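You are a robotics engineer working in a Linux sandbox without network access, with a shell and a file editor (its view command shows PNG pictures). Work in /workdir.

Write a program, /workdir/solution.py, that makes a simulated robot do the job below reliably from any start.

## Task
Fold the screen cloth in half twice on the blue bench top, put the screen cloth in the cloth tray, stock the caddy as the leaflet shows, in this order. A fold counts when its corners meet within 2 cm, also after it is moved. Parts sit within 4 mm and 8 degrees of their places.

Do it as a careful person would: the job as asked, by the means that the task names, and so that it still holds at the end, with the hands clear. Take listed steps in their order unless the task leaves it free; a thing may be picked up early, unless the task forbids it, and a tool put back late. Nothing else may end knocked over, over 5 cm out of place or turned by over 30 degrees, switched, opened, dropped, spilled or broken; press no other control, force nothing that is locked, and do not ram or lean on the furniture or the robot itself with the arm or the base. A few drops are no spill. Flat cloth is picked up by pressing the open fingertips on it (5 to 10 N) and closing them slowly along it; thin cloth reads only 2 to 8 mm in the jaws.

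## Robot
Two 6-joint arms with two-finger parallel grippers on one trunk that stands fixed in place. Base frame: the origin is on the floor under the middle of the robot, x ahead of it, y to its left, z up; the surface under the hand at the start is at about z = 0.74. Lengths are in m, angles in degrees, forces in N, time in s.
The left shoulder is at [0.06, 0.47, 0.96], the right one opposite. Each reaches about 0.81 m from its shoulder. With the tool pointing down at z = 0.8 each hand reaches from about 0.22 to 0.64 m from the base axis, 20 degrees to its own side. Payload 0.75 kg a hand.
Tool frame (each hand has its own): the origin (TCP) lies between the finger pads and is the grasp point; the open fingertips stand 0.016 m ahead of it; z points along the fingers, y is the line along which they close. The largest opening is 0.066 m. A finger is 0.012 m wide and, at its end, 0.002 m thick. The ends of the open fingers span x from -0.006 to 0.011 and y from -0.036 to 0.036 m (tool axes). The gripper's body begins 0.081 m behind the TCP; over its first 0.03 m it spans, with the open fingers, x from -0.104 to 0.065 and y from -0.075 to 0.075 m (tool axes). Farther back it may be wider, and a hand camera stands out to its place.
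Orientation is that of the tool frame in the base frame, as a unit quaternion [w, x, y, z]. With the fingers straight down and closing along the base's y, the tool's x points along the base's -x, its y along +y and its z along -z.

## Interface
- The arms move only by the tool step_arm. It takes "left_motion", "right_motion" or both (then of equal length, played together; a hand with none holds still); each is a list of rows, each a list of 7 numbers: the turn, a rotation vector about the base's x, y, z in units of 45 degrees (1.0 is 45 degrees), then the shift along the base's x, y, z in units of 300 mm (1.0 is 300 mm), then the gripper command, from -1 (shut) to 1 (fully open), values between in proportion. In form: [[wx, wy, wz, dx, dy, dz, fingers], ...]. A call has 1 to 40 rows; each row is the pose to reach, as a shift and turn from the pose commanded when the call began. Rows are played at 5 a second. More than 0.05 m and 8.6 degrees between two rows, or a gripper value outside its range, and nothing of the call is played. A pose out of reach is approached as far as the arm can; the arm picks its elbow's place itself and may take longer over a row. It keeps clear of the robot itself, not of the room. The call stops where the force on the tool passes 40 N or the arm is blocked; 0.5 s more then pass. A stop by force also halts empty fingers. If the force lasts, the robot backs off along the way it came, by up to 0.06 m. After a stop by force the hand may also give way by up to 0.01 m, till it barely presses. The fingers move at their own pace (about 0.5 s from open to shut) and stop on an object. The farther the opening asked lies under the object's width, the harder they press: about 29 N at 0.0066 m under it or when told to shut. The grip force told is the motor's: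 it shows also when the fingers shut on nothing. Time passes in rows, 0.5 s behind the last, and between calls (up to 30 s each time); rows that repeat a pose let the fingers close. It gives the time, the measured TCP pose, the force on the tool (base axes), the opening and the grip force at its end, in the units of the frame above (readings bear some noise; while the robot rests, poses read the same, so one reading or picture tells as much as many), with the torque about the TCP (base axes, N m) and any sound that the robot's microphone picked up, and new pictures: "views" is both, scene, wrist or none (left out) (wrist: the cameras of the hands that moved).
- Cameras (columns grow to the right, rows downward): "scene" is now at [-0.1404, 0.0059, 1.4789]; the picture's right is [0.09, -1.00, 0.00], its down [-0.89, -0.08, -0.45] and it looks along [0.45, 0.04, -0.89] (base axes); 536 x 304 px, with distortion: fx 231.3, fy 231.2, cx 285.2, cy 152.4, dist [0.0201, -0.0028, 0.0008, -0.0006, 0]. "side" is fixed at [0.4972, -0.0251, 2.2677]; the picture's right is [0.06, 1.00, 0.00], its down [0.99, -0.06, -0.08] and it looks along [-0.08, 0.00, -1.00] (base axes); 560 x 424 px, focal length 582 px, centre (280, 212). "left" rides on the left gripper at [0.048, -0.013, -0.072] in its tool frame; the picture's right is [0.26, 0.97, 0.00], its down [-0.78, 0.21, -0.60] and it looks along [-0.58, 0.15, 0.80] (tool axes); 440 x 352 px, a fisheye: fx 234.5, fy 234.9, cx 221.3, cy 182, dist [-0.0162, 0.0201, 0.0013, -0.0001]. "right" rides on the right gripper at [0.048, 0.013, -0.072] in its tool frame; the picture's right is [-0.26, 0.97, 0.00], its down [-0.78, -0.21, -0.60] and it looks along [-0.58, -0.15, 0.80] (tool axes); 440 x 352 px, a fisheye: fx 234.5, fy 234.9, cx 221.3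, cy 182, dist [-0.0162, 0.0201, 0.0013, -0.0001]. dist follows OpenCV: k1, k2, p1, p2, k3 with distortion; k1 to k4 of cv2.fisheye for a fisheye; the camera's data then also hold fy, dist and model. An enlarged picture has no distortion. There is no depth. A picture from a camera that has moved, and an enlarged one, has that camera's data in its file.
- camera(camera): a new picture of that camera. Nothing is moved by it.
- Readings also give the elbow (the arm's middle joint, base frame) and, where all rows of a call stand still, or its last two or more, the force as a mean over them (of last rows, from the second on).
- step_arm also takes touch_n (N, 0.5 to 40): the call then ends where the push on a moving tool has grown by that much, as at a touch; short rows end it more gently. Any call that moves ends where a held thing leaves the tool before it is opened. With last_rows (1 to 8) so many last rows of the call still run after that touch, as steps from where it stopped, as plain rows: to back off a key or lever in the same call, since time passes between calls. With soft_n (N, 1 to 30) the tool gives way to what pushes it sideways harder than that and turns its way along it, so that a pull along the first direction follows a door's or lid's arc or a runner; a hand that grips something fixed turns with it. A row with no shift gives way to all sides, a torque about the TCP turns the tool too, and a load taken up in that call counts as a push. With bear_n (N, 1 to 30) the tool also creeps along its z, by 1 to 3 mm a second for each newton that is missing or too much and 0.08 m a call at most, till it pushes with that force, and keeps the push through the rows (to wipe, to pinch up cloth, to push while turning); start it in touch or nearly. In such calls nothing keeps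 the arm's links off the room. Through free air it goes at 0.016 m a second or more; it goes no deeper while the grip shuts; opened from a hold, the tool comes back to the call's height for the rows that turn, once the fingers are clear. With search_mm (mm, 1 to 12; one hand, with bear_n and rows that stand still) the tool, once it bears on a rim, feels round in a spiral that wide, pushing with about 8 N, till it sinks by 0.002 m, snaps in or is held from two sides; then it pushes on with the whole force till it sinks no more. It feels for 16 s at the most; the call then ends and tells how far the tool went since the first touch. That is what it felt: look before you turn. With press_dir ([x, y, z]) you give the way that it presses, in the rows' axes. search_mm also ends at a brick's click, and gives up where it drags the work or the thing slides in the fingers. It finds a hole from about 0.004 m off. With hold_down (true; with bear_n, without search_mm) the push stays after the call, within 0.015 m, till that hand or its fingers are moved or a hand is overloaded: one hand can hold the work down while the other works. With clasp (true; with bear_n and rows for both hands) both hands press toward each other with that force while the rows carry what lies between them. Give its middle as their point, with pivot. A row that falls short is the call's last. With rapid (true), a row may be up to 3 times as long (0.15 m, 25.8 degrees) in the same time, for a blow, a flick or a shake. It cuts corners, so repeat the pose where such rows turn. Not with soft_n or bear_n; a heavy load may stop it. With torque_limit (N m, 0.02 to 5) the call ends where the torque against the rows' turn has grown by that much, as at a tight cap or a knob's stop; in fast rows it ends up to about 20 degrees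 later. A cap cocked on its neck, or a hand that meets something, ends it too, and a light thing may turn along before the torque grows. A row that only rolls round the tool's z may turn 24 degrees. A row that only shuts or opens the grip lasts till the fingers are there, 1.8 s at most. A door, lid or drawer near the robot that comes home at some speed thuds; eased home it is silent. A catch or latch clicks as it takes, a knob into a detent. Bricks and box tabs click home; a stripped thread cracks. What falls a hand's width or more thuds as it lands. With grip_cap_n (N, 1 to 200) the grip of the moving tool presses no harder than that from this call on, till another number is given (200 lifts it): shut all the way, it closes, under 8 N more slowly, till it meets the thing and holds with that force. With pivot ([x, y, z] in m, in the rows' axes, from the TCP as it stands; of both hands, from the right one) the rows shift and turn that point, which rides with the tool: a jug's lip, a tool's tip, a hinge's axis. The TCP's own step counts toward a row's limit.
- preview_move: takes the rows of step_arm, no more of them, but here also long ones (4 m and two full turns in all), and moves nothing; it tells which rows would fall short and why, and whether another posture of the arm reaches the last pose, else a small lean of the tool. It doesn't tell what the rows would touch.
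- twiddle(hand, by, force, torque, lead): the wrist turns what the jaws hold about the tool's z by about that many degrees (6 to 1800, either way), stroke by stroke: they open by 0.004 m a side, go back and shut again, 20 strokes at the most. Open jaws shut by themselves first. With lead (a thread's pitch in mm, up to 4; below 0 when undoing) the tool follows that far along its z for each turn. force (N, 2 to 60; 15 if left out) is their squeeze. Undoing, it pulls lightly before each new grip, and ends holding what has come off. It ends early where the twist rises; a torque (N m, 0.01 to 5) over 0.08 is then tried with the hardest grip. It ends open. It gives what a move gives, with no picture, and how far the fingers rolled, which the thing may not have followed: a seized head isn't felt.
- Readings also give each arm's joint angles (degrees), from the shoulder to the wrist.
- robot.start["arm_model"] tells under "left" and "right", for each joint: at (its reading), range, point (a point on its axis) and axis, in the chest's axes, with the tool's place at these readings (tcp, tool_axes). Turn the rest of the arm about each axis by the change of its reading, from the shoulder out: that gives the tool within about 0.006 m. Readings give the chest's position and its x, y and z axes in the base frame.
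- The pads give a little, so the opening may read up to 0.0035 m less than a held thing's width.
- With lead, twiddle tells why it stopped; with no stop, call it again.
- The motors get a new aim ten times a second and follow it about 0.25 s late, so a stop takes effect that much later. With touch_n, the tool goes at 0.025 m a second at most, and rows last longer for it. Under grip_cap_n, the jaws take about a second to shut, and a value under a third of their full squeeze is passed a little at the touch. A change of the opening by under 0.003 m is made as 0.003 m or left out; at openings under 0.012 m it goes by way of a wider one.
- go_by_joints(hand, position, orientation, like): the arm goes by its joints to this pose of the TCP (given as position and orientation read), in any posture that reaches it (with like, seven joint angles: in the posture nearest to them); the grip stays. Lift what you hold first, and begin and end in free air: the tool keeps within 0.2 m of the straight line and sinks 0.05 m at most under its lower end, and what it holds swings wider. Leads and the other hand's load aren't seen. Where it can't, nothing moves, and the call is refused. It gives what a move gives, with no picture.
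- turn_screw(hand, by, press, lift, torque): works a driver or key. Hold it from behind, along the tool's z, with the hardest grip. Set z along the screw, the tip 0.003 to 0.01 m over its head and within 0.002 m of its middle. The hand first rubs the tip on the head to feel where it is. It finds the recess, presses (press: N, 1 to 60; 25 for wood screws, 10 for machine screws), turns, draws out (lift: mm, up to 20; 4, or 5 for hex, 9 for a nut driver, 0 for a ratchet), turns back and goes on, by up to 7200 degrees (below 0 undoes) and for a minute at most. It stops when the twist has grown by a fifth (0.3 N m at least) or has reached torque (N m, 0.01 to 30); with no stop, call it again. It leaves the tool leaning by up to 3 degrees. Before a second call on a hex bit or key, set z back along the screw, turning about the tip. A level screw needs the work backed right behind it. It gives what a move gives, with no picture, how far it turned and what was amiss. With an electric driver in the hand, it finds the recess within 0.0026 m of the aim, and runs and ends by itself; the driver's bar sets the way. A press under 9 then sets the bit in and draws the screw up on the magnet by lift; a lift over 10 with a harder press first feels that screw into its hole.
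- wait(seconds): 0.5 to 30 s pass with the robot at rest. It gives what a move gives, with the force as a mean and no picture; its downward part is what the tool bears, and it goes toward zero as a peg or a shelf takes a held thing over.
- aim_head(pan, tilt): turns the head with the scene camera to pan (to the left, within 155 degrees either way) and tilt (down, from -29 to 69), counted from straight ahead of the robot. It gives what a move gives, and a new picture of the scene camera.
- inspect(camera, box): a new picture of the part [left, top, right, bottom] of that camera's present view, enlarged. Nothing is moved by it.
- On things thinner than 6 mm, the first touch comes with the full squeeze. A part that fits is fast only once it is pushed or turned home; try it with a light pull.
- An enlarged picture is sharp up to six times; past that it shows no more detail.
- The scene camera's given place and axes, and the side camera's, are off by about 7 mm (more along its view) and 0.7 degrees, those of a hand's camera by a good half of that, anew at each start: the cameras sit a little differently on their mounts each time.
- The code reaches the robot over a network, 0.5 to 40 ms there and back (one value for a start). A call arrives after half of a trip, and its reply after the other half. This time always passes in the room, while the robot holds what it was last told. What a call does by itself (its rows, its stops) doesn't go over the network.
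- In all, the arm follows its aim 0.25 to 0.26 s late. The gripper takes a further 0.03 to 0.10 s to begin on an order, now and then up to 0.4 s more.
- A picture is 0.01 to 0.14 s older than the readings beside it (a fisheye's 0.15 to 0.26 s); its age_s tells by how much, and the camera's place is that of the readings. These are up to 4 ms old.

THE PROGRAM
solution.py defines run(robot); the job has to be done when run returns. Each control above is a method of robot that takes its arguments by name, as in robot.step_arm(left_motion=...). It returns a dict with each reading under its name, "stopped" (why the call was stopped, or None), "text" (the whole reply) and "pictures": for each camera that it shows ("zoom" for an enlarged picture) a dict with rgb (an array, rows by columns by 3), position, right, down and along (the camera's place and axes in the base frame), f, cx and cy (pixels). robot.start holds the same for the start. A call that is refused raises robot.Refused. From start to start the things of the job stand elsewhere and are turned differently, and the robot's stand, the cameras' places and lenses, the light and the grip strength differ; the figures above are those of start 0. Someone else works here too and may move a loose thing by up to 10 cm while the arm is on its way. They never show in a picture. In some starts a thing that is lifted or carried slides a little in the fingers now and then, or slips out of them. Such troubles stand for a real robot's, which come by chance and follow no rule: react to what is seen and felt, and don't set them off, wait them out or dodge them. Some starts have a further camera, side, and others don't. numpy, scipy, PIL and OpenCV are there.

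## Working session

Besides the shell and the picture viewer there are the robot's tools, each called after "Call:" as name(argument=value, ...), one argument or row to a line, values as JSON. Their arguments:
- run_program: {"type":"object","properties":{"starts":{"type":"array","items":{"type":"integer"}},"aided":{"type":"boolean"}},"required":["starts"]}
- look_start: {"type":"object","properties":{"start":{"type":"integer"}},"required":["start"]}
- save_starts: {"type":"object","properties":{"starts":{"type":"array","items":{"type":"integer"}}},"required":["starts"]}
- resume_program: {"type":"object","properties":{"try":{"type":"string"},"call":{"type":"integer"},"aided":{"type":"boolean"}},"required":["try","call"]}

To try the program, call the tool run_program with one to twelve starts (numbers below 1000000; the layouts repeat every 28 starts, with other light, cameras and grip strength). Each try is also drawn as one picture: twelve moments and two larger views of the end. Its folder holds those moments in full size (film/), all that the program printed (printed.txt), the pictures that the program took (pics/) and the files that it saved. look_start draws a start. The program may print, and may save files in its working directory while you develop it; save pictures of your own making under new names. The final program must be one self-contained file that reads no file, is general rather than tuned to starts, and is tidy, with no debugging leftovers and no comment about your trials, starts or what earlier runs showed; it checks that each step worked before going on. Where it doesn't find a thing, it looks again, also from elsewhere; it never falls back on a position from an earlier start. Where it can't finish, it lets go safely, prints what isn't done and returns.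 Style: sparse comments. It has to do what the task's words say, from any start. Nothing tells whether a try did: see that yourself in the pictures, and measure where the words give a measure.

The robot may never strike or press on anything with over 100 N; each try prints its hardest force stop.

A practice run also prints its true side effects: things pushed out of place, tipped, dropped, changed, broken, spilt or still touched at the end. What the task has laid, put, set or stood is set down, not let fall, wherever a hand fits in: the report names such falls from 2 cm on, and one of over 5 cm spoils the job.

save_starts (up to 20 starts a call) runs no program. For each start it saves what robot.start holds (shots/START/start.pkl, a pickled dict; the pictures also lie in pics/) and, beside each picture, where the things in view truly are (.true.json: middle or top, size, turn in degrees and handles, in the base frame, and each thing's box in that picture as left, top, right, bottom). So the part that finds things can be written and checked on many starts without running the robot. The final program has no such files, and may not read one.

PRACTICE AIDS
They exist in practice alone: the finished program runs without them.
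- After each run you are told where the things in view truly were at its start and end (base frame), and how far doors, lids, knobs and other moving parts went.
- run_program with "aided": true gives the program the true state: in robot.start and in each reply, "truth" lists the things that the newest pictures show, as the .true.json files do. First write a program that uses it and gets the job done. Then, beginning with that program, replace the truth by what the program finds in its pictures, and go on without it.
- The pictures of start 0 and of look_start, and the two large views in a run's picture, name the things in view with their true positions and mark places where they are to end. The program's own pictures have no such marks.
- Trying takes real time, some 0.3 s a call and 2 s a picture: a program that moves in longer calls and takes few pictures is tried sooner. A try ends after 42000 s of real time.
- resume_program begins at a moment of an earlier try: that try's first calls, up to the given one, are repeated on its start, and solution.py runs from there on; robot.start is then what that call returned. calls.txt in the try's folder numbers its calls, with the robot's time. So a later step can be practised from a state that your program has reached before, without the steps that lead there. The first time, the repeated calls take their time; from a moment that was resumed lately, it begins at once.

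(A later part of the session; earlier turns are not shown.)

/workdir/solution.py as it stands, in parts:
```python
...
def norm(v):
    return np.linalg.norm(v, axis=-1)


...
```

```bash
cd /workdir && cp solution.py sol_251.py && cat src/f_cloth.py | head -420
```

```text
HALF = CLOTH_SIDE / 2
EASY_REACH = 0.582
SPAN = CLOTH_SIDE - 0.036
LAYING = np.array([[0.112, 0.175], [0.106, 0.150], [0.08, 0.125], [-0.005, 0.068], [-0.045, 0.036], [-0.06, 0.03]])
INSET = 0.014
CREEP = 0.00013  # A pressed hand slides outward, by this much for each degree of incline.
TRAY_FLOOR = 0.004
U, V = np.eye(2)


def tip_of(pose):
    return pose[:3] + axes(pose) @ [PAD_X, 0, TIP]


def incline(pose):
    return np.degrees(np.arccos(-axes(pose)[2, 2]))


def fingers_at(arm, xy, z, heading, tilt=0.0, lean=0.0, level=0.0):
    """The pose with the fingertips at a point, z over the bench; lean tips the wrist leftward.

    For more reach it is tilted by up to level degrees more, then inclined toward the shoulder.
    """
    inward = -toward(arm.outward(xy))
    way = -np.sign(inward @ toward(heading))
    for more in np.arange(0, 60, 1.5):
        R = axes([0, 0, 0, heading, tilt + way * min(more, level), 0])
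        R = turn(at(left_of(inward) * np.radians(max(0, more - level)), 0)) @ turn(at(toward(heading) * -np.radians(lean), 0)) @ R
        tcp = at(xy, BENCH + z + 0.005 * abs(R[2, 0])) - R @ [PAD_X, 0, TIP]
        if norm(tcp - R[:, 2] * arm.hand_length - arm.shoulder) < EASY_REACH:
            break
    return pose_of(tcp, R)


def hanging(rig, frame, t, z, span=SPAN):
    """Both hands at the ends of the cloth's middle line, which runs along u."""
    return {hand: fingers_at(rig.arms[hand], frame.xy(side * span / 2, t), z, frame.angle + 90 + 90 * side,
                             level=45 if z < 0.04 and frame.angle > 45 else 18 * (side > 0)) for hand, side in zip(HANDS, (1, -1))}


def closed_corner(rig, frame, s, t, z):
    return fingers_at(rig.arms["right"], frame.xy(s, t), z, frame.angle, lean=-26)


def open_corner(rig, frame, s, t, z, lean=0.0):
    return fingers_at(rig.arms["left"], frame.xy(s, t), z, frame.angle - 90, 22, lean, 18)


def across(rig, frame, s, t, z, lean=0.0):
    return fingers_at(rig.arms["left"], frame.xy(s, t), z, frame.angle + 90, 0, -lean, 35)


def overhead(rig, frame, s, t, z):
    """The left hand over a point, with its camera on one of the packet's open sides."""
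    arm, xy = rig.arms["left"], frame.xy(s, t)
    return fingers_at(arm, xy, z, min(frame.angle - np.array([90, 180]), key=lambda heading: abs(wrap(heading - arm.outward(xy)))))


def together(rig, stations, gaps=None, **options):
    return rig.move({hand: [station[hand] for station in stations] for hand in stations[0]}, gaps, **options)


def strip_work(rig, frame):
    """The hands' poses in making a strip and folding it: hand, opening, the incline that does no harm, poses."""
    lays = [hanging(rig, frame, t, z) for t, z in LAYING[[1, -1]]]
    return (("left", 0.04, 30, [lay["left"] for lay in lays]), ("right", 0.01, 36, [lay["right"] for lay in lays]),
            ("right", 0.02, 36, [closed_corner(rig, frame, s, -0.06, z) for s, z in ((-0.132, 0.014), (-0.08, 0.06), (0.05, 0.06))]),
            ("right", 0.05, 36, [closed_corner(rig, frame, 0.102, -0.074, 0.037)]),
            ("left", 0.04, 26, [open_corner(rig, frame, s, 0.056, z) for s, z in ((-0.133, 0), (-0.08, 0.06), (0.13, 0))]),
            ("left", 0.04, 10, [across(rig, frame, s, t, 0) for s, t in ((0.15, 0.06), (0.02, 0.01))]))


def strip_points(frame, open_edge=0.075):
    return at(frame.xy(*block([-HALF, -0.08, 0], [HALF, open_edge, 0], 0.02)[:, :2].T), CLOTH_Z)


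def strip_merit(rig, frame, solids, edge):
    """The least clearance of cloth and hands, less a toll for long reaches."""
    outline = strip_points(frame)
    room = [clearance(outline, solids) + 0.012, outline[:, 0].min() - edge + 0.015]
    if min(room) < 0.005:
        return min(room) - 1
    toll, work = 0.3 * max(0, -clearance(strip_points(frame, LAYING[0, 0] + 0.02), solids)), strip_work(rig, frame)
    for hand, gap, harmless, poses in work:
        points = swept(hand, poses, gap)
        room += [clearance(points, solids), 5 * (clearance(points, [TRUNK]) - 0.01)]
        toll += max(0, max(map(incline, poses)) - harmless) ** 2 * 3e-5 + max(0, max(map(rig.arms[hand].stretch, poses)) - EASY_REACH)
    return min(*room, 0.02) - toll - 4e-5 * work[0][3][-1][5] ** 2


def plan_strip(rig, near, solids, edge):
    def merit(place):
        return strip_merit(rig, Frame(place[:2], place[2]), solids, edge)
    places = block([0.4, near[1] - 0.06, 0], [0.49, near[1] + 0.09, 0], 0.03)
    found = [max((place + [0, 0, angle] for place in places), key=merit) for angle in (0, 15)]
    for step in (0.015, 0.008, 0.004):
        changes = block([-1] * 3, [1] * 3, 1) * [step, step, 400 * step]
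        found = [max(place + changes, key=merit) for place in found]
    best = max(found, key=merit)
    return Frame(best[:2], best[2]), merit(best)


def middle_line(corners):
    """The line to fold along, u pointing to the left, and its length."""
    left, right = corners[:2].mean(0), corners[2:].mean(0)
    return Frame((left + right) / 2 - 0.001 * left_of(unit(left - right)), bearing(left - right)), norm(left - right)


def slide_caddy(rig, bench, needed, pin):
    """Takes the caddy by the web between two holes and draws it off the needed points, while the left hand pins the cloth."""
    def room(shift):
        caddy = caddy_at(bench.caddy + [*shift, 0])
        return min([clearance(needed, [caddy])] + [caddy.distance(foot) - part.radius + 0.01 for part, foot in bench.parts.items()])
    if bench.caddy_drawn:
        raise Failed("the cloth is caught under the caddy")
    arm, shift = rig.arms["right"], max(0.025 * toward(np.arange(0, 360, 15)), key=room)
    web = min(bench.caddy[:2] + spun([[-0.088, -0.002], [0.087, -0.002]], bench.caddy[2]), key=lambda xy: norm(needed[:, :2] - xy).min())
    heading = min(bench.caddy[2] + np.array([0, 180]), key=lambda heading: abs(wrap(heading - arm.outward(web))))
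    start, end = (fingers_at(arm, xy, CADDY_TOP - BENCH - 0.011, heading) for xy in (web, web + shift))
    go(rig, {"left": raised(pin, 0.12)}, {"left": 0.04})
    touch_down(rig, {"left": pin}, 0.04, 14)
    travel(rig, start, TRAVEL, {"right": 0.06})
    if rig.move({"right": [raised(start, 0.025), start]}, pace=0.01):
        rig.grip({"right": 0.0}, rows=3, rest=2, grip_cap_n=GRIP)
        note("web", rig.gap("right") * 1000, shift * 1000)
        rig.move({"right": [raised(start, 0.012), raised(end, 0.012)]}, pace=0.004)
        note("slid", (rig.pose("right") - end)[:3] * 1000, rig.reading["right_force"], rig.reading["left_force"])
        note("look", "right")
        rig.move({"right": raised(end, -0.001)}, pace=0.004)
    bench.caddy_drawn = True
    release(rig, 0.055)
    park(rig, "left")
    bench.survey()


def make_room(rig, bench, corners):
    """Plans where the strip will lie; None if things stood in the way and had to be set aside."""
    line, length = middle_line(corners)
    pinch = swept("right", [hanging(rig, line, 0, z, length - 0.036)["right"] for z in (0, 0.03, 0.06)], 0.04)
    spread = at(line.xy(*block([-HALF, -HALF, 0], [HALF, HALF, 0], 0.005)[:, :2].T), CLOTH_Z)
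    if clearance(np.vstack([pinch, spread]), [caddy_at(bench.caddy)]) < 0.003:
        return slide_caddy(rig, bench, np.vstack([pinch, spread]), hanging(rig, line, 0, 0.001, length - 0.08)["left"])
    blocking = [part for part, foot in bench.parts.items() if clearance(pinch, part.solids(foot)) < 0.009]
    backdrop = [Backdrop(rig.whole)]
    frame, merit = plan_strip(rig, line.origin, bench.solids(blocking) + backdrop, bench.edge)
    if merit < 0.0065:
        frame, merit = plan_strip(rig, line.origin, bench.solids(PARTS) + backdrop, bench.edge)
    needed = np.vstack([pinch, strip_points(frame)] + [swept(hand, poses, gap) for hand, gap, _, poses in strip_work(rig, frame)])
    blocking = [part for part, foot in bench.parts.items() if clearance(needed, part.solids(foot)) < 0.004 or part in blocking]
    note("plan", frame.origin * 1000, frame.angle, merit * 1000, [part.name for part in blocking])
    for part in blocking:
        Errand(bench, part).persist(Errand.set_aside, np.vstack([needed, spread]))
    return None if blocking else frame


def rim_in(view, frame, ground=blue, height=0.0):
    points, normals = rim_on_bench(view, *cloth_rim(view, ground), CLOTH_Z + height)
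    return frame.local(points), spun(normals, -frame.angle)


def edge_near(rim, place, out, width=0.025):
    """How far the rim that faces the way out lies beyond a place; None if it is not seen."""
    points, normals = rim
    beyond, aside = (points - place) @ out, cross2(points - place, np.array(out))
    good = (normals @ out > 0.75) & (np.abs(aside) < width) & (np.abs(beyond) < 0.05)
    return np.median(beyond[good]) if good.sum() > 5 else None


def corner_near(rim, place, along):
    """The open corner near a place, at the end of the cloth that faces the way along; None if it is not seen."""
    corner = np.array(place, float)
    for _ in range(2):
        end, side = edge_near(rim, corner - 0.022 * V, along, 0.018), edge_near(rim, corner - 0.025 * along, V, 0.02)
        corner += (end or 0) * along + (side or 0) * V
    return None if end is None or side is None else corner


def touch_down(rig, poses, gap, force):
    go(rig, {hand: [raised(pose, 0.028), raised(pose, 0.008)] for hand, pose in poses.items()}, dict.fromkeys(poses, gap), pace=0.008)
    return rig.press(poses, force)


def pinch_line(rig, line, length, gap=0.04, force=8, slack=0.01):
    """Pinches the cloth near both ends of a line and lifts it a little; gives the span to carry it by."""
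    poses, empty = hanging(rig, line, 0, 0.001, length - 0.036), HANDS
    for hand, pose in poses.items():
        pose[:2] -= CREEP * incline(pose) * toward(rig.arms[hand].outward(pose))
    for _ in range(4):
        touch_down(rig, {hand: poses[hand] for hand in empty}, gap, force)
        note("down", *[line.local(tip_of(rig.pose(hand))) * 1000 - [side * (length - 0.036) * 500, 0] for hand, side in zip(HANDS, (1, -1))])
        for hand in empty:
            for rows in (6, 2, 1):
                if rig.gap(hand) > gap / 2:
                    rig.press({hand: poses[hand]}, force - 1)
                if rig.grip({hand: 0.0}, rows=rows, rest=2, grip_cap_n=20):
                    break
        note("pinch", [rig.gap(hand) for hand in HANDS], *[line.local(tip_of(rig.pose(hand))) * 1000 - [side * (length - 0.036) * 500, 0] for hand, side in zip(HANDS, (1, -1))], poses["right"][4], (tip_of(rig.pose("right"))[2] - BENCH) * 1000)
        if min(map(rig.gap, HANDS)) > 0.001:
            span = norm(tip_of(rig.pose("left")) - tip_of(rig.pose("right"))) - slack
            together(rig, [hanging(rig, line, 0, z, span + less) for z, less in ((0.005, 0.4 * slack), (0.012, 0), (0.025, 0))], pace=0.008)
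            if min(map(rig.gap, HANDS)) > 0.001:
                return span
            together(rig, [hanging(rig, line, 0, 0.005, span + slack)], pace=0.008)
        empty = [hand for hand in HANDS if rig.gap(hand) <= 0.001]
        go(rig, {hand: raised(poses[hand], 0.02) for hand in empty}, dict.fromkeys(empty, gap), pace=0.008, grip_cap_n=200)
    raise Failed("the cloth could not be pinched")


def take_cloth(rig, bench):
    """Gets hold of the spread cloth by its middle line; gives that line, the span and the place for the strip."""
    for _ in range(5):
        scene = see_cloth(rig)
        frame = make_room(rig, bench, corners_in(rig, scene))
        if frame is None:
            park(rig, "right")
            continue
        line, length = middle_line(corners_in(rig, scene))
        together(rig, [hanging(rig, line, 0, 0.16, CLOTH_SIDE)], dict.fromkeys(HANDS, 0.04), rest=2)
        if not has_moved(rig, scene, rig.zoom(around(line.origin, 0.25))):
            for hand in HANDS:
                match_rim(rig, rig.wrist(hand), scene)
            line, length = middle_line(corners_in(rig, scene))
            together(rig, [hanging(rig, line, 0, z, length - 0.036) for z in (0.12, 0.035)], pace=0.02)
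            if not has_moved(rig, scene, rig.zoom(around(line.origin, 0.25))):
                return line, pinch_line(rig, line, length), frame
        park(rig, *HANDS)
        bench.see_tray()
        bench.survey()
        park(rig, "right")
    raise Failed("the cloth does not stay in its place")


def lay_strip(rig, line, span, frame):
    """Lets the cloth hang in half, turns it and lays it down; the right hand keeps its hold."""
    top, over = LAYING[0, 1], Frame(frame.xy(0, LAYING[0, 0]), frame.angle)
    together(rig, [hanging(rig, line, 0, z, span) for z in (0.045, 0.1, top)], pace=0.015)
    together(rig, [hanging(rig, between(line, over, k), 0, top, span) for k in np.linspace(0.125, 1, 8)], pace=0.02, rest=6)
    note("hang", over)
    stations = [hanging(rig, frame, t, z, span) for t, z in LAYING[1:]]
    t, z = LAYING[-1]
    stations[-1]["right"] = closed_corner(rig, frame, -span / 2, t, z)
    together(rig, stations, pace=0.012)
    note("laid", [rig.gap(hand) for hand in HANDS])
    rig.grip({"left": 0.03}, rows=2, rest=1, grip_cap_n=200)
    rig.move({"left": raised(rig.pose("left"), 0.04), "right": closed_corner(rig, frame, -span / 2, t, 0.013)}, pace=0.008)
    go(rig, {"left": [hanging(rig, frame, 0.12, 0.15, 0.2)["left"], open_corner(rig, frame, -0.07, 0.17, 0.16)]})


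def close_by(rig, way, gap, shift, roll=0.0, lead=0.0, force=20, till=0.0):
    """Closes the left hand while it moves along way, so that its rear finger pushes the cloth's edge."""
    steps = []
    for part in np.r_[np.linspace(0.1, 1, 10), 1, 1]:
        tip = at(-left_of(way), 0) * roll * part
        steps.append([*tip, *(at(way * (shift * part + lead * min(1, 3 * part)), 0) + np.cross(np.radians(tip), TIP * UP)), gap + (till - gap) * part])
    if not rig.push({"left": steps}, grip_cap_n=force):
        rig.grip({"left": till}, rest=2)


def straddle(rig, frame, posture, edge, t, out, gap, lean, force, outside=0.005):
    """Sets the left hand down with one finger on the cloth and the other just beyond its end, which faces out along u."""
    s = edge + out * (outside - gap / 2)
    for _ in range(3):
        touch_down(rig, {"left": posture(rig, frame, s, t, 0.002, out * lean)}, gap, force)
        rig.grip({"left": gap}, rest=1)
        pose = rig.pose("left")
        finger = max((frame.local(pose[:3] + axes(pose) @ [0.008, side * rig.gap("left") / 2, TIP]) for side in (-1, 1)), key=lambda at_: out * at_[0])
        beyond = edge_near(rim_in(rig.wrist("left"), frame), finger, out * U, 0.02)
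        note("land", (finger - [edge, t]) * 1000, beyond and beyond * 1000, (tip_of(pose)[2] - BENCH) * 1000, pose[5])
        if beyond is None or abs(beyond + outside) < 0.0055:
            break
        s += out * (beyond + outside)
        rig.move({"left": raised(pose, 0.025)}, pace=0.012)


def pinch_open_corner(rig, frame, corner, gap, loose=0.013, light=0.005):
    """Pinches both layers at the strip's near end with the left hand, and lifts them; gives that corner and the place of the hold.

    The grip is light at first, since a firm one on the bench draws the top layer askew.
    """
    go(rig, {"left": open_corner(rig, frame, corner[0] + 0.015, corner[1] - 0.005, 0.05)}, {"left": gap}, rest=2, grip_cap_n=200)
    seen = corner_near(rim_in(rig.wrist("left"), frame), corner, -U)
    corner = corner if seen is None else seen
    note("near", corner * 1000)
    straddle(rig, frame, open_corner, corner[0], corner[1] - INSET, -1, gap, 2.7, 8)
    close_by(rig, frame.u, gap, (gap - loose) / 2, lead=0.004, till=loose)
    note("cloth", frame, "f1", rig.gap("left") * 1000)
    pose = raised(rig.pose("left"), 0.003)
    rig.move({"left": pose}, pace=0.002)
    rig.move({"left": pose + [*0.004 * frame.u, 0, 0, 0, 0]}, {"left": light}, pace=0.002, rest=5, grip_cap_n=4)
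    note("closed", rig.gap("left") * 1000)
    if rig.gap("left") > 0.0083:
        rig.grip({"left": light}, rest=3, grip_cap_n=20)
        note("firm", rig.gap("left") * 1000)
    if rig.gap("left") > 0.0083:
        rig.grip({"left": rig.gap("left") + 0.006}, rest=1)
        rig.grip({"left": 0.0}, rest=2, grip_cap_n=200)
        note("again", rig.gap("left") * 1000)
    s, t = frame.local(tip_of(rig.pose("left"))) - [0.005, 0]
    for _ in range(3):
        if rig.move({"left": open_corner(rig, frame, s + 0.014, t, 0.028)}, pace=0.01):
            break
    rig.grip({"left": 0.0}, rest=4, grip_cap_n=20)
    note("lifted", rig.gap("left") * 1000)
    return corner, np.array([s, t])


def at_corners(rig, frame, holds, z):
    return {"left": open_corner(rig, frame, *holds[0], z), "right": closed_corner(rig, frame, *holds[1], z)}


def raise_end(rig, frame, corner):
    """Raises the strip's near end by both corners; gives the open corner and the places of the two holds as they lay."""
    held = frame.local(tip_of(rig.pose("right")))
    for gap in (0.04, 0.04, 0.042, 0.04, 0.038, 0.042):
        corner, hold = pinch_open_corner(rig, frame, corner, gap)
        holds = np.array([hold, held + 0.004 * V])
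        if 0.0015 < rig.gap("left") < 0.009:
            low, high = (at_corners(rig, frame, holds + s * U, z) for s, z in ((0.014, 0.03), (0.05, 0.06)))
            together(rig, [low, high], pace=0.01, rest=2)
            view, bared = rig.wrist("left"), corner + block([0.04, -0.05, 0], [0.06, -0.025, 0], 0.003)[:, :2]
            left_lying = sample(yellow(view.rgb).astype(np.float32), view.pixel(at(frame.xy(*bared.T), CLOTH_Z))).mean()
            note("cloth", frame, "take", rig.gap("left") * 1000, float(left_lying))
            if left_lying < 0.4:
                return corner, holds
            together(rig, [low], pace=0.01)
        rig.move({"left": open_corner(rig, frame, *hold + 0.003 * U, 0.008), "right": closed_corner(rig, frame, *held, 0.013)}, pace=0.008)
        rig.move({"left": open_corner(rig, frame, *hold - 0.012 * U, 0.008)}, {"left": gap}, pace=0.004, grip_cap_n=200)
        note("cloth", frame, "f1", 0.0)
    raise Failed("the strip's end could not be pinched")


def clings(view):
    """Whether a hand camera shows cloth right beside one of the open pads."""
    (p, R), cloth = view.tool, yellow(view.rgb).astype(np.float32)
    beside = block([PAD_X, view.gap / 2 - 0.005, 0.002], [PAD_X, view.gap / 2 - 0.002, 0.01], 0.001)
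    note("cling", *[float(sample(cloth, view.pixel(p + beside * [1, side, 1] @ R.T)).mean()) for side in (-1, 1)])
    return any(sample(cloth, view.pixel(p + beside * [1, side, 1] @ R.T)).mean() > 0.5 for side in (-1, 1))


def free_right_hand(rig, frame):
    """Opens it and draws it off the cloth. Cloth that clings to a pad lets go after a light squeeze while it is slack."""
    s, t = frame.local(tip_of(rig.pose("right")))
    rig.move({"right": closed_corner(rig, frame, s, t, 0.028)}, {"right": 0.01}, pace=0.006, grip_cap_n=200)
    for force in (3, 3, 10, 3, 200, 3):
        go(rig, {"right": closed_corner(rig, frame, s, t - 0.012, 0.038)}, {"right": 0.05}, pace=0.006)
        go(rig, {"right": closed_corner(rig, frame, s + 0.012, t - 0.012, 0.065)}, pace=0.012, rest=2)
        if not clings(rig.wrist("right")):
            return
        go(rig, {"right": closed_corner(rig, frame, s + 0.008, t - 0.004, 0.048)}, {"right": 0.024}, pace=0.006)
        for squeeze in (200, force):
            rig.grip({"right": 0.004 * (squeeze != force)}, rest=2, grip_cap_n=squeeze)
            rig.grip({"right": 0.03}, rest=2, grip_cap_n=200)
            note("look", "right")
    raise Failed("the cloth clings to the right hand")


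def let_flap_go(rig, frame):
    """The right hand lets go while the left still holds; then the left unrolls the hem."""
    free_right_hand(rig, frame)
    s, t = frame.local(tip_of(rig.pose("left")))
    for ahead, z, pace in ((0.015, 0.012, 0.004), (0.035, 0.012, 0.006), (0.039, 0.055, 0.015)):
        rig.move({"left": open_corner(rig, frame, s + ahead, t, z)}, {"left": 0.03}, pace=pace, grip_cap_n=200)
    go(rig, {"right": [rig.pose("right") + [*-0.02 * frame.v, 0.07, 0, 0, 0], PARK["right"]]})


def fold_strip(rig, frame):
    """Takes the strip's near end by both corners and lays it on the far end; gives the packet's open corner."""
    rim = rim_in(rig.zoom(around(frame.origin, 0.2)), frame)
    near, far = (corner_near(rim, [way * HALF, 0.07], way * U) for way in (-1, 1))
    note("cloth", frame, "f1", near, far, [edge_near(rim, [s, -0.075], -V, 0.03) for s in (-0.05, 0.11)])
    if near is None or far is None:
        raise Failed("the folded strip is not to be seen")
    note("save", "strip", None, frame, near)
    near, holds = raise_end(rig, frame, near)
    length, aside = far[0] - holds[1, 0], far[1] - near[1]
    together(rig, [at_corners(rig, frame, holds + [length - s, aside * share], z)
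                   for s, z, share in ((0.19, 0.078, 0.3), (0.153, 0.088, 0.6), (0.115, 0.072, 0.9))], pace=0.012, rest=2)
    seen = corner_near(rim_in(rig.wrist("left"), frame), far, U)
    note("cloth", frame, "far", far, seen)
    if seen is not None:
        far = seen - [0, max(0, seen[1] - far[1] - 0.003) / 2]
    hem = 0.033 if rig.gap("left") > 0.0035 else 0.036
    ends = np.c_[far[0] - hem + np.array([0.012, 0]), holds[:, 1] + far[1] - near[1] - 0.004]
    together(rig, [at_corners(rig, frame, ends - s * U, z) for s, z in ((0.06, 0.062), (0.03, 0.034), (0.015, 0.015))], pace=0.012)
    rig.move({"left": open_corner(rig, frame, far[0] - hem, ends[0, 1], 0.012)}, pace=0.004)
    note("cloth", frame, "held", frame.local(tip_of(rig.pose("left"))) - far)
    let_flap_go(rig, frame)
    return far


def flatten(rig, frame, floor, corner, sweep=0.0):
    """Presses down a corner that curls up, after a low sweep toward it."""
    def finger(back, height):
        return overhead(rig, frame, *(corner - 0.004 - back * np.array([1, 0.4])), floor + height)
    go(rig, {"left": finger(sweep, 0.05)}, {"left": 0.0})
    go(rig, {"left": [finger(sweep, 0.028), finger(0.9 * sweep, 0.014), finger(0, 0.011)]}, pace=0.006)
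    rig.press({"left": finger(0, 0.005)}, 4)
    go(rig, {"left": raised(rig.pose("left"), 0.04)}, pace=0.012)
    note("cloth", frame, "tap")


def trailing(packet, goal, share):
    """The packet's frame on its way to the goal, drawn crease first, so that its open end follows without skidding."""
    ahead, aside = goal.local(packet.xy(0.074)) - [0.074, 0]
    points = np.array([packet.xy(0.074), packet.xy(0.074 - max(0.06, 0.85 * aside)), goal.xy(0.074 + min(ahead, 0.18)), goal.xy(0.074)])
    while len(points) > 2:
        points = points[:-1] + share * np.diff(points, axis=0)
    way = points[0] - points[1]
    return Frame(points[0] - share * way - 0.074 * unit(way), bearing(way))


def take_packet(rig, packet, gap=0.04, t=0.009):
    """Grips the packet by its last crease; False if it is not there."""
    go(rig, {"left": across(rig, packet, -0.064, t, 0.06)}, {"left": gap}, rest=2)
    rim = rim_in(rig.wrist("left"), packet)
    beyond = edge_near(rim, [-0.072, t], -U, 0.02)
    note("crease", beyond and beyond * 1000)
    if beyond is None or abs(beyond) > 0.025:
```

```bash
cd /workdir && cat src/f_cloth.py | tail -n +421; cat src/g_run.py; cat tools/tab2.py
```

```text
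        return False
    straddle(rig, packet, across, -0.072 - beyond, t, -1, gap, 5, 5, 0.009)
    note("cloth", packet, "land")
    close_by(rig, packet.u, gap, 0.02, 1, 0.006, 10)
    return rig.gap("left") > 0.002


def draw_packet(rig, packet, goal):
    """Draws the held packet to the goal and lets it go; gives its frame as far as it got."""
    hold = packet.local(tip_of(rig.pose("left")))
    note("cloth", packet, "hold", hold, rig.gap("left") * 1000)
    frames = [trailing(packet, goal, share) for share in np.linspace(0, 1, 21)]
    gone = np.cumsum(norm(np.diff([f.xy(*hold) for f in frames], axis=0)))
    heights = np.minimum(np.interp(gone, [0, 0.015, 0.04, 0.1, 0.2], [0.008, 0.025, 0.037, 0.046, 0.052]),
                         np.interp(gone[-1] - gone, [0, 0.04, 0.08], [0.021, 0.043, 0.052]))
    poses = [across(rig, f, hold[0] + 0.4 * max(0, z - 0.02), hold[1], z, min(38, 12 + 1200 * way)) for f, way, z in zip(frames[1:], gone, heights)]
    for stretch in (poses[:9], poses[9:]):
        rig.move({"left": stretch}, pace=0.012)
        if rig.gap("left") < 0.001:
            return min(frames, key=lambda frame: norm(frame.xy(*hold) - tip_of(rig.pose("left"))[:2]))
    note("cloth", goal, "down", rig.gap("left") * 1000)
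    rig.grip({"left": 0.02}, rows=2, rest=1, grip_cap_n=200)
    go(rig, {"left": [across(rig, goal, hold[0] - s, hold[1], z, 38) for s, z in ((0.022, 0.028), (0.035, 0.07))]}, {"left": 0.036}, pace=0.008)
    return goal


def put_in_tray(rig, bench, packet):
    """Gives the packet's frame once it is seen to lie in the tray."""
    for _ in range(5):
        park(rig, "left")
        bench.see_tray()
        packet = see_packet(rig, packet)
        if np.abs(bench.tray.local(packet.origin)).max() < 0.04:
            return packet
        go(rig, {"left": across(rig, packet, -0.064, 0.02, 0.15)}, {"left": 0.04}, grip_cap_n=200)
        if take_packet(rig, packet):
            packet = draw_packet(rig, packet, Frame(bench.tray.xy(0, 0.014), bench.tray.angle - 90))
        else:
            rig.grip({"left": 0.04}, rest=1, grip_cap_n=200)
    raise Failed("the folded cloth could not be brought into the tray")


def layer_corners(view, frame, z, corner, step=0.00025):
    """How far the whole cloth reaches near a corner, and its top layer, which ends at the first sharp line."""
    places = corner + np.stack(np.meshgrid(*[np.arange(-0.05, 0.03, step)] * 2), -1)
    rgb = sample(view.rgb, view.pixel(at(frame.xy(places[..., 0], places[..., 1]), BENCH + z)))
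    light, cloth, sharp = np.log(rgb[..., :2].sum(-1) + 20), grown(grown(yellow(blur(rgb, 2)), -2), 2), 0
    for angle in range(0, 180, 12):
        a, b = np.moveaxis(spun(np.stack(np.meshgrid(*[np.arange(-14, 15)] * 2), -1), angle), -1, 0)
        kernel = a * np.exp(-a * a / 3.5 - b * b / 72)
        sharp = np.maximum(sharp, np.abs(cv2.filter2D(light - blur(light, 5), -1, 2 * kernel / np.abs(kernel).sum())))
    if cloth.mean() < 0.03:
        return None
    top = places[grown(largest(grown(cloth & (sharp < max(0.025, 3 * np.median(sharp[cloth]))), -5)), 5)]
    cloth = places[cloth]
    return cloth[cloth.sum(1) > cloth.sum(1).max() - 0.014].max(0) - 0.001, top[top.sum(1).argmax()] + 0.0025


def see_corners(rig, frame, floor, corner):
    """The packet's open corner and that of its top layer, seen from outside."""
    for _ in range(3):
        s, t = frame.local(frame.xy(*corner + 0.028) + 0.048 * toward(overhead(rig, frame, *corner, 0)[3]))
        go(rig, {"left": overhead(rig, frame, s, t, floor + 0.062)}, {"left": FULL_GAP}, rest=2)
        view = rig.wrist("left")
        pixels = view.pixel(at(frame.xy(*around(corner - 0.01, 0.04)[:, :2].T), BENCH + floor + 0.014)).clip(0, view.size - 1)
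        found = layer_corners(rig.wrist("left", np.r_[pixels.min(0), pixels.max(0)]), frame, floor + 0.014, corner)
        if found is not None and np.abs(found[0] - corner).max() < 0.022:
            return found
        corner = corner - 0.03 if found is None else found[0]
    raise Failed("the folded cloth's corner is not to be seen")


def draw_top(rig, frame, floor, corner, top):
    """Pinches the top layer alone at its corner and lays that on the others, following them as they slide."""
    def fingers(s, t, z):
        return {"left": across(rig, frame, s, t - 0.022, floor + z, 2)}
    gap = 0.038
    s, t = top[0] + 0.004 - gap / 2, top[1]
    go(rig, fingers(s, t, 0.05), {"left": gap})
    touch_down(rig, fingers(s, t, 0.004), gap, 3)
    close_by(rig, -frame.u, gap, 0.018)
    rig.move(fingers(frame.local(tip_of(rig.pose("left")))[0], t, 0.022), pace=0.005)
    note("cloth", frame, "pinched", rig.gap("left") * 1000)
    for z in (0.02, 0.018, 0.011):
        slid = edge_near(rim_in(rig.wrist("left"), frame, pale if floor else blue, floor + 0.004), corner - 0.036 * V, U, 0.014)
        s, t = corner[0] - 0.031 + (slid or 0), corner[1] - 0.002
        note("cloth", frame, "slid", [-0.003, slid])
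        rig.move(fingers(s, t, z), pace=0.005)
    rig.move(fingers(s + 0.012, t, 0.012), {"left": 0.024}, pace=0.003, grip_cap_n=200)
    together(rig, [fingers(s + 0.022, t, 0.013), fingers(s + 0.022, t, 0.05)], pace=0.006)


def even_up(rig, frame, floor, corner, overhang=None):
    """Lays the top layer's corner flat on the others; gives the open corner and its overhang.

    The third layer may overhang the lower two and hide them; where that is not given, corner tells where they end.
    """
    rim, top = see_corners(rig, frame, floor, corner)
    note("cloth", frame, "first", rim, top - rim)
    for sweep, last in ((0, False), (0.03, False), (0.03, True)):
        flatten(rig, frame, floor, top, sweep)
        rim, top = see_corners(rig, frame, floor, rim)
        if overhang is None:
            overhang = np.clip(rim[0] - corner[0], 0, 0.014)
        goal = rim - [0.7 * overhang, 0.005]
        note("cloth", frame, "seen", rim, top - rim, overhang * 1000, norm(top - goal) * 1000)
        if norm(top - goal) < (0.024 if last else 0.0125):
            return rim, overhang
        if last:
            raise Failed("the folded cloth's corners do not meet")
        draw_top(rig, frame, floor, goal, top)
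        rim, top = see_corners(rig, frame, floor, rim)
        note("cloth", frame, "drawn", rim, top - rim)


def let_go(rig):
    """Lowers what the hands still hold till it rests, opens them and takes them away."""
    for hand in HANDS:
        if rig.arms[hand].order < 0.005 < 5 * rig.gap(hand):
            pose = rig.pose(hand)
            rig.move({hand: raised(pose, min(0, BENCH + 0.03 - pose[2]))}, pace=0.005, touch_n=8)
    rig.grip({hand: max(0.03, min(FULL_GAP, rig.gap(hand) + 0.01)) for hand in HANDS}, rows=3, rest=1, grip_cap_n=200)
    for hand in HANDS:
        pose = rig.pose(hand)
        rig.move({hand: [raised(pose, max(0, BENCH + 0.21 - pose[2])), PARK[hand]]})


def do_cloth(rig, bench, undone):
    line, span, frame = take_cloth(rig, bench)
    lay_strip(rig, line, span, frame)
    corner = fold_strip(rig, frame)
    note("cloth", frame, "f2")
    flatten(rig, frame, 0.0, corner - [0.007, 0.004], 0.018)
    corner, overhang = even_up(rig, frame, 0.0, corner)
    note("save", "packet", bench, frame, corner, overhang)
    undone.pop(0)
    frame = put_in_tray(rig, bench, Frame(frame.xy(*corner - 0.074), frame.angle))
    note("save", "tray", bench, frame)
    even_up(rig, frame, TRAY_FLOOR, np.array([0.074, 0.068]), 0.6 * overhang)
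    park(rig, "left")
    undone.pop(0)


def run(robot):
    rig = Rig(robot)
    bench = Bench(rig)
    undone = ["folding the cloth", "putting it in the tray"] + ["stocking the " + part.name for part in PARTS]
    try:
        park(rig, *HANDS)
        for hand, side in (("right", -1), ("left", 1)):
            calibrate(rig, hand, side)
        bench.see_tray()
        bench.survey()
        park(rig, "right")
        do_cloth(rig, bench, undone)
        bench.survey()
        for part in PARTS:
            Errand(bench, part).persist(Errand.insert)
            undone.pop(0)
        park(rig, "right")
    except (Failed, robot.Refused) as trouble:
        note("FAILED", trouble)
        print(f"Stopped: {trouble}. Not done: {', '.join(undone)}.")
        let_go(rig)
"""per start: take gaps, held c2u, then every 'seen' state (B=bench, T=tray)"""
import sys,glob,re
for r in sys.argv[1:]:
  for d in sorted(glob.glob(f'/workdir/runs/{r}_*')):
    out=d[-3:]; w='B'
    for l in open(d+'/log.txt'):
        P=re.findall(r'\(([^)]*)\)',l)
        if l.startswith('N lifted'): out+=' g'+l.split()[3]
        if l.startswith('C held'): out+=' h'+P[2].split()[0]
        if l.startswith('C down'): w='T'; out+=' | d'+l.split()[-1]
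        if l.startswith('C seen'): out+=' %s[%s] %s'%(w,', '.join([' '.join(P[0].split()[:2])]+P[1:3]),re.search(r'max (\d+)',l)[1])
        if l.startswith(('FAIL','MOVED')) and 'end' not in l: out+=' '+l.strip()
    print(out)
```

```bash
cd /workdir && cmp solution.py sol_251.py && ls runs/251_start485 && for d in runs/251_*; do echo $d $(wc -c < $d/printed.txt) $(cat $d/printed.txt); done
cat > /tmp/m251.py <<'E'
import numpy as np, itertools
R={
485:([[0.507,0.301,0.747],[0.501,0.298,0.756],[0.503,0.309,0.758],[0.502,0.303,0.745]],[0.507,-0.409,-89],[[0.535,-0.32],[0.537,-0.38],[0.539,-0.432],[0.539,-0.496],[0.471,-0.322],[0.473,-0.381],[0.474,-0.435],[0.474,-0.496]]),
486:([[0.498,0.345,0.746],[0.493,0.342,0.757],[0.5,0.354,0.759],[0.489,0.346,0.745]],[0.546,-0.3,111],[[0.549,-0.394],[0.527,-0.337],[0.508,-0.288],[0.486,-0.23],[0.61,-0.369],[0.588,-0.315],[0.569,-0.263],[0.547,-0.207]]),
487:([[0.458,0.45,0.746],[0.452,0.447,0.758],[0.455,0.463,0.749],[0.451,0.451,0.745]],[0.422,-0.049,-177],[[0.51,-0.075],[0.451,-0.079],[0.398,-0.082],[0.337,-0.086],[0.507,-0.012],[0.449,-0.015],[0.395,-0.017],[0.336,-0.018]]),
488:([[0.46,0.421,0.745],[0.457,0.415,0.752],[0.462,0.425,0.756],[0.449,0.42,0.745]],[0.508,-0.132,-95],[[0.546,-0.048],[0.54,-0.107],[0.537,-0.16],[0.533,-0.22],[0.482,-0.042],[0.476,-0.1],[0.473,-0.155],[0.468,-0.215]]),
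489:([[0.459,0.395,0.746],[0.453,0.393,0.757],[0.456,0.406,0.761],[0.452,0.397,0.745]],[0.472,-0.172,-92],[[0.506,-0.087],[0.503,-0.145],[0.501,-0.2],[0.501,-0.259],[0.443,-0.083],[0.441,-0.141],[0.438,-0.196],[0.435,-0.256]]),
490:([[0.468,0.421,0.745],[0.466,0.414,0.756],[0.465,0.418,0.757],[0.456,0.417,0.745]],[0.511,-0.208,-101],[[0.557,-0.128],[0.546,-0.186],[0.537,-0.238],[0.526,-0.299],[0.494,-0.116],[0.483,-0.174],[0.473,-0.227],[0.463,-0.285]]),
491:([[0.501,0.301,0.746],[0.498,0.302,0.757],[0.497,0.303,0.759],[0.497,0.303,0.745]],[0.585,-0.282,-89],[[0.613,-0.195],[0.614,-0.253],[0.616,-0.306],[0.616,-0.368],[0.548,-0.195],[0.551,-0.254],[0.551,-0.307],[0.553,-0.368]]),
492:([[0.5,0.354,0.747],[0.495,0.35,0.756],[0.493,0.36,0.76],[0.498,0.356,0.745]],[0.533,-0.369,97],[[0.511,-0.46],[0.505,-0.4],[0.499,-0.347],[0.492,-0.288],[0.576,-0.451],[0.57,-0.393],[0.563,-0.339],[0.558,-0.28]]),
493:([[0.448,0.305,0.747],[0.441,0.302,0.754],[0.44,0.307,0.761],[0.445,0.307,0.745]],[0.518,-0.411,-89],[[0.547,-0.323],[0.548,-0.38],[0.548,-0.435],[0.55,-0.495],[0.483,-0.324],[0.483,-0.384],[0.484,-0.436],[0.485,-0.497]]),
494:([[0.49,0.357,0.747],[0.486,0.354,0.756],[0.49,0.363,0.759],[0.483,0.36,0.745]],[0.569,-0.259,-99],[[0.613,-0.177],[0.603,-0.235],[0.597,-0.29],[0.586,-0.349],[0.55,-0.167],[0.541,-0.226],[0.533,-0.279],[0.523,-0.339]]),
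495:([[0.51,0.353,0.745],[0.504,0.348,0.751],[0.51,0.364,0.749],[0.497,0.353,0.745]],[0.554,-0.308,-65],[[0.543,-0.215],[0.568,-0.268],[0.594,-0.317],[0.619,-0.371],[0.485,-0.243],[0.51,-0.296],[0.534,-0.344],[0.559,-0.4]]),
496:([[0.455,0.311,0.747],[0.45,0.311,0.756],[0.448,0.313,0.76],[0.451,0.315,0.745]],[0.468,-0.262,93],[[0.441,-0.353],[0.439,-0.293],[0.435,-0.239],[0.432,-0.177],[0.506,-0.348],[0.504,-0.29],[0.5,-0.236],[0.498,-0.175]]),
}
L={}
for k,(c,cd,p) in R.items():
    a=np.radians(cd[2]); M=np.array([[np.cos(a),np.sin(a)],[-np.sin(a),np.cos(a)]])
    L[k]=(np.array(p)-cd[:2])@M.T
mean=np.mean(list(L.values()),0)
print(np.round(mean*1000,1))
for k,(c,cd,p) in R.items():
    c=np.array(c)
    d=[np.linalg.norm(a-b) for a,b in itertools.combinations(c,2)]
    d2=[np.linalg.norm((a-b)[:2]) for a,b in itertools.combinations(c,2)]
    print(k,'3D %.1f  2D %.1f'%(max(d)*1e3,max(d2)*1e3),'parts',np.round(np.linalg.norm(L[k]-mean,axis=1)*1e3,1))
E
python3 /tmp/m251.py; grep -n "Part(" solution.py | head -12
```

```text
calls.txt
film
film.png
pics
printed.txt
solution.py
runs/251_start485 0
runs/251_start486 0
runs/251_start487 0
runs/251_start488 0
runs/251_start489 0
runs/251_start490 0
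runs/251_start491 0
runs/251_start492 0
runs/251_start493 0
runs/251_start494 0
runs/251_start495 0
runs/251_start496 0
[[-87.7  30.6]
 [-28.6  30.4]
 [ 25.2  31.2]
 [ 86.1  31.3]
 [-87.5 -33.8]
 [-28.8 -33.7]
 [ 25.2 -33.6]
 [ 85.5 -34.1]]
485 3D 14.4  2D 11.2 parts [1.3 0.2 1.6 1.7 0.7 0.3 0.2 1. ]
486 3D 19.5  2D 13.9 parts [1.2 1.  0.3 0.9 1.2 0.3 1.6 0.9]
487 3D 18.6  2D 16.3 parts [1.2 1.6 0.7 1.4 1.4 1.2 0.2 1.9]
488 3D 17.7  2D 13.9 parts [0.7 1.1 0.2 1.4 0.1 1.  1.  1.6]
489 3D 18.8  2D 13.3 parts [1.6 0.6 2.2 0.7 1.8 2.  0.4 0.3]
490 3D 15.2  2D 12.6 parts [0.8 0.4 0.7 0.8 0.6 0.8 0.7 1.8]
491 3D 14.0  2D 4.5 parts [1.6 0.9 0.9 1.9 1.7 0.3 1.2 0.6]
492 3D 16.3  2D 10.2 parts [2.3 1.7 0.8 0.9 1.4 0.5 0.9 1.6]
493 3D 16.8  2D 8.2 parts [0.2 1.9 1.8 1.7 0.3 1.4 1.2 0.5]
494 3D 15.9  2D 9.8 parts [0.2 0.7 1.7 0.5 0.7 1.1 1.1 1.3]
495 3D 17.5  2D 17.1 parts [1.8 1.9 1.2 1.8 1.4 1.3 1.1 0.3]
496 3D 15.4  2D 7.3 parts [2.1 0.9 0.7 0.7 0.5 1.3 1.  0.5]
759:    Part("screen spray", (-28.9, 31), 66, (0, 16, "teal"), (43, 16, "teal"), (66, 16, "white"), (78.5, 16, "teal"),
761:    Part("solvent bottle", (-88.2, 31), 58, (0, 19, "white"), (38.5, 19, "white"), (61, 19, "black"), (69, 19, "white"),
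763:    Part("air blower", (86.65, 31), 46, (0, 22, "orange"), (44, 22, "orange"), (55, 19.2, "orange"), (64, 13, "orange"),
765:    Part("finger cot tube", (25.4, 31), 58, (0, 14.5, "grey"), (32, 14.5, "grey"), (54.6, 14.5, "white"), (60, 14.5, "grey"),
767:    Part("sticker tub", (86.65, -34.5), 50, (0, 17.5, "pink"), (49.4, 17.5, "pink"), (58, 18, "white"), (58, 0, "white")),
768:    Part("inspection torch", (25.4, -34.5), 78, (0, 11.5, "purple"), (64.5, 11.5, "purple"), (72, 14, "purple"), (84, 14, "black"),
770:    Part("lens brush", (-28.9, -34.5), 47, (0, 10.5, "red"), (49.6, 10.5, "red"), (52, 7.5, "red"), (62, 6.5, "any"),
772:    Part("swab tube", (-88.2, -34.5), 72, (0, 13, "green"), (41, 13, "green"), (64, 13, "white"), (74, 13, "green"),
```

View /workdir/runs/251_start486/film.png

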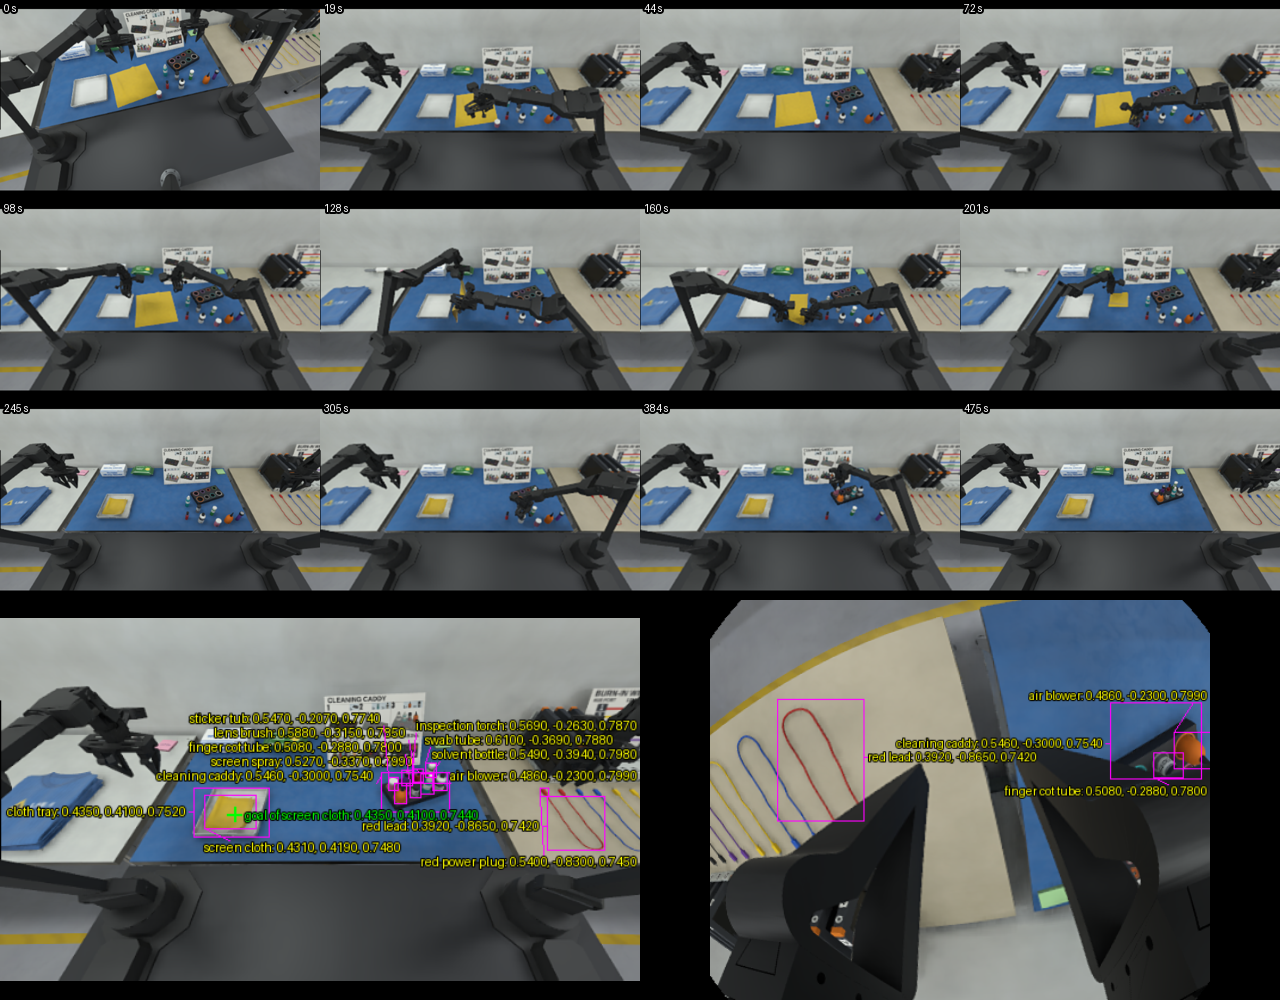

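View /workdir/runs/251_start490/film.png

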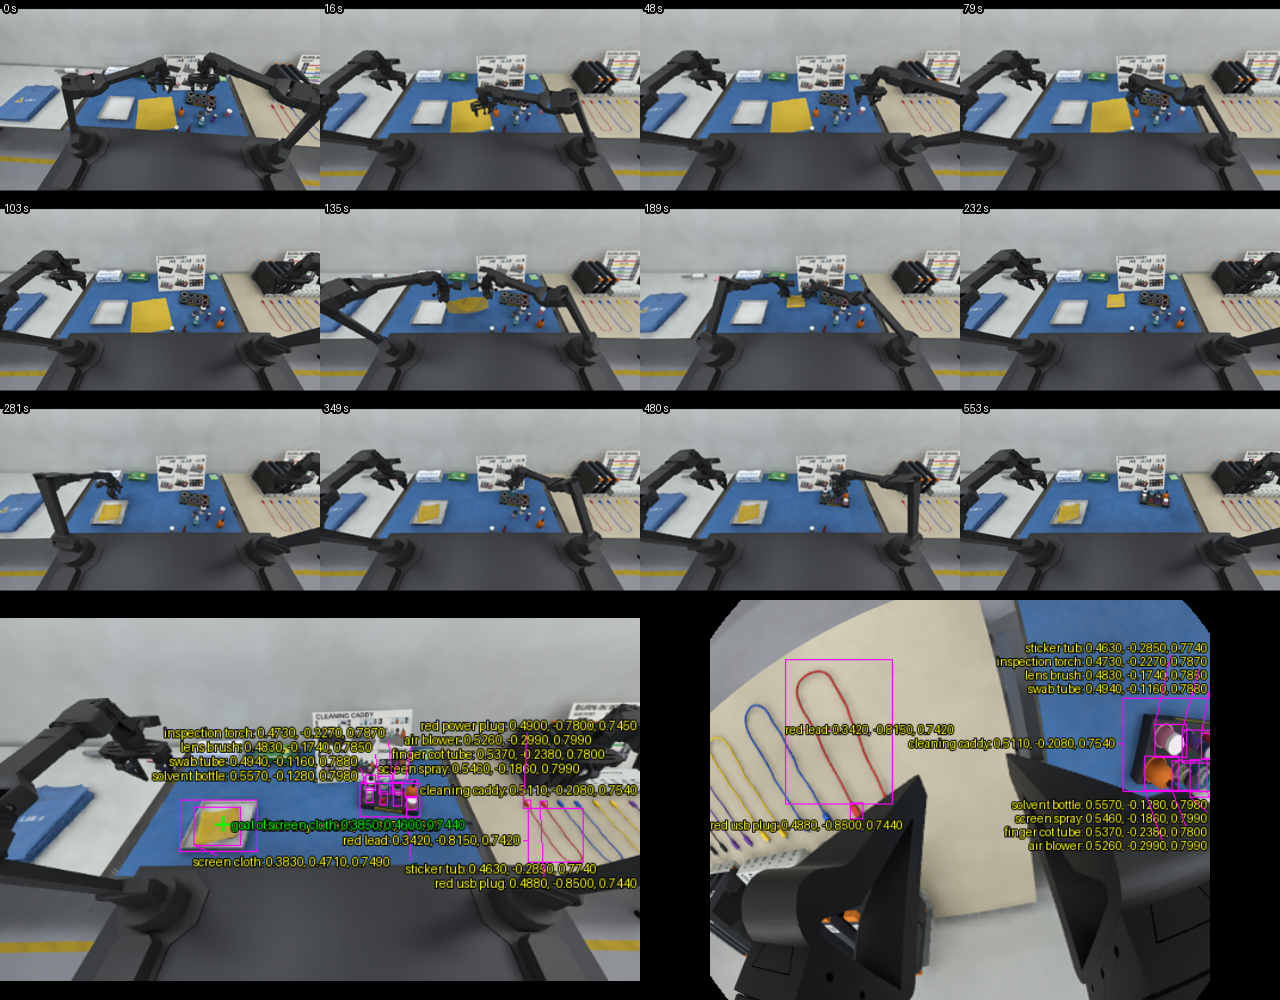

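```bash
cd /workdir && head -5 runs/251_start490/calls.txt | cut -c1-300; for d in runs/251_*; do echo $d; grep -i -n -E "stop|left the|thud|slip|drop|refus" $d/calls.txt | cut -c1-220 | head -8; done
```

```text
1 3.8 s step_arm
2 4.9 s aim_head
3 4.9 s camera
4 5.0 s inspect
5 10.1 s step_arm
runs/251_start485
runs/251_start486
runs/251_start487
runs/251_start488
runs/251_start489
runs/251_start490
runs/251_start491
runs/251_start492
runs/251_start493
runs/251_start494
runs/251_start495
runs/251_start496
```

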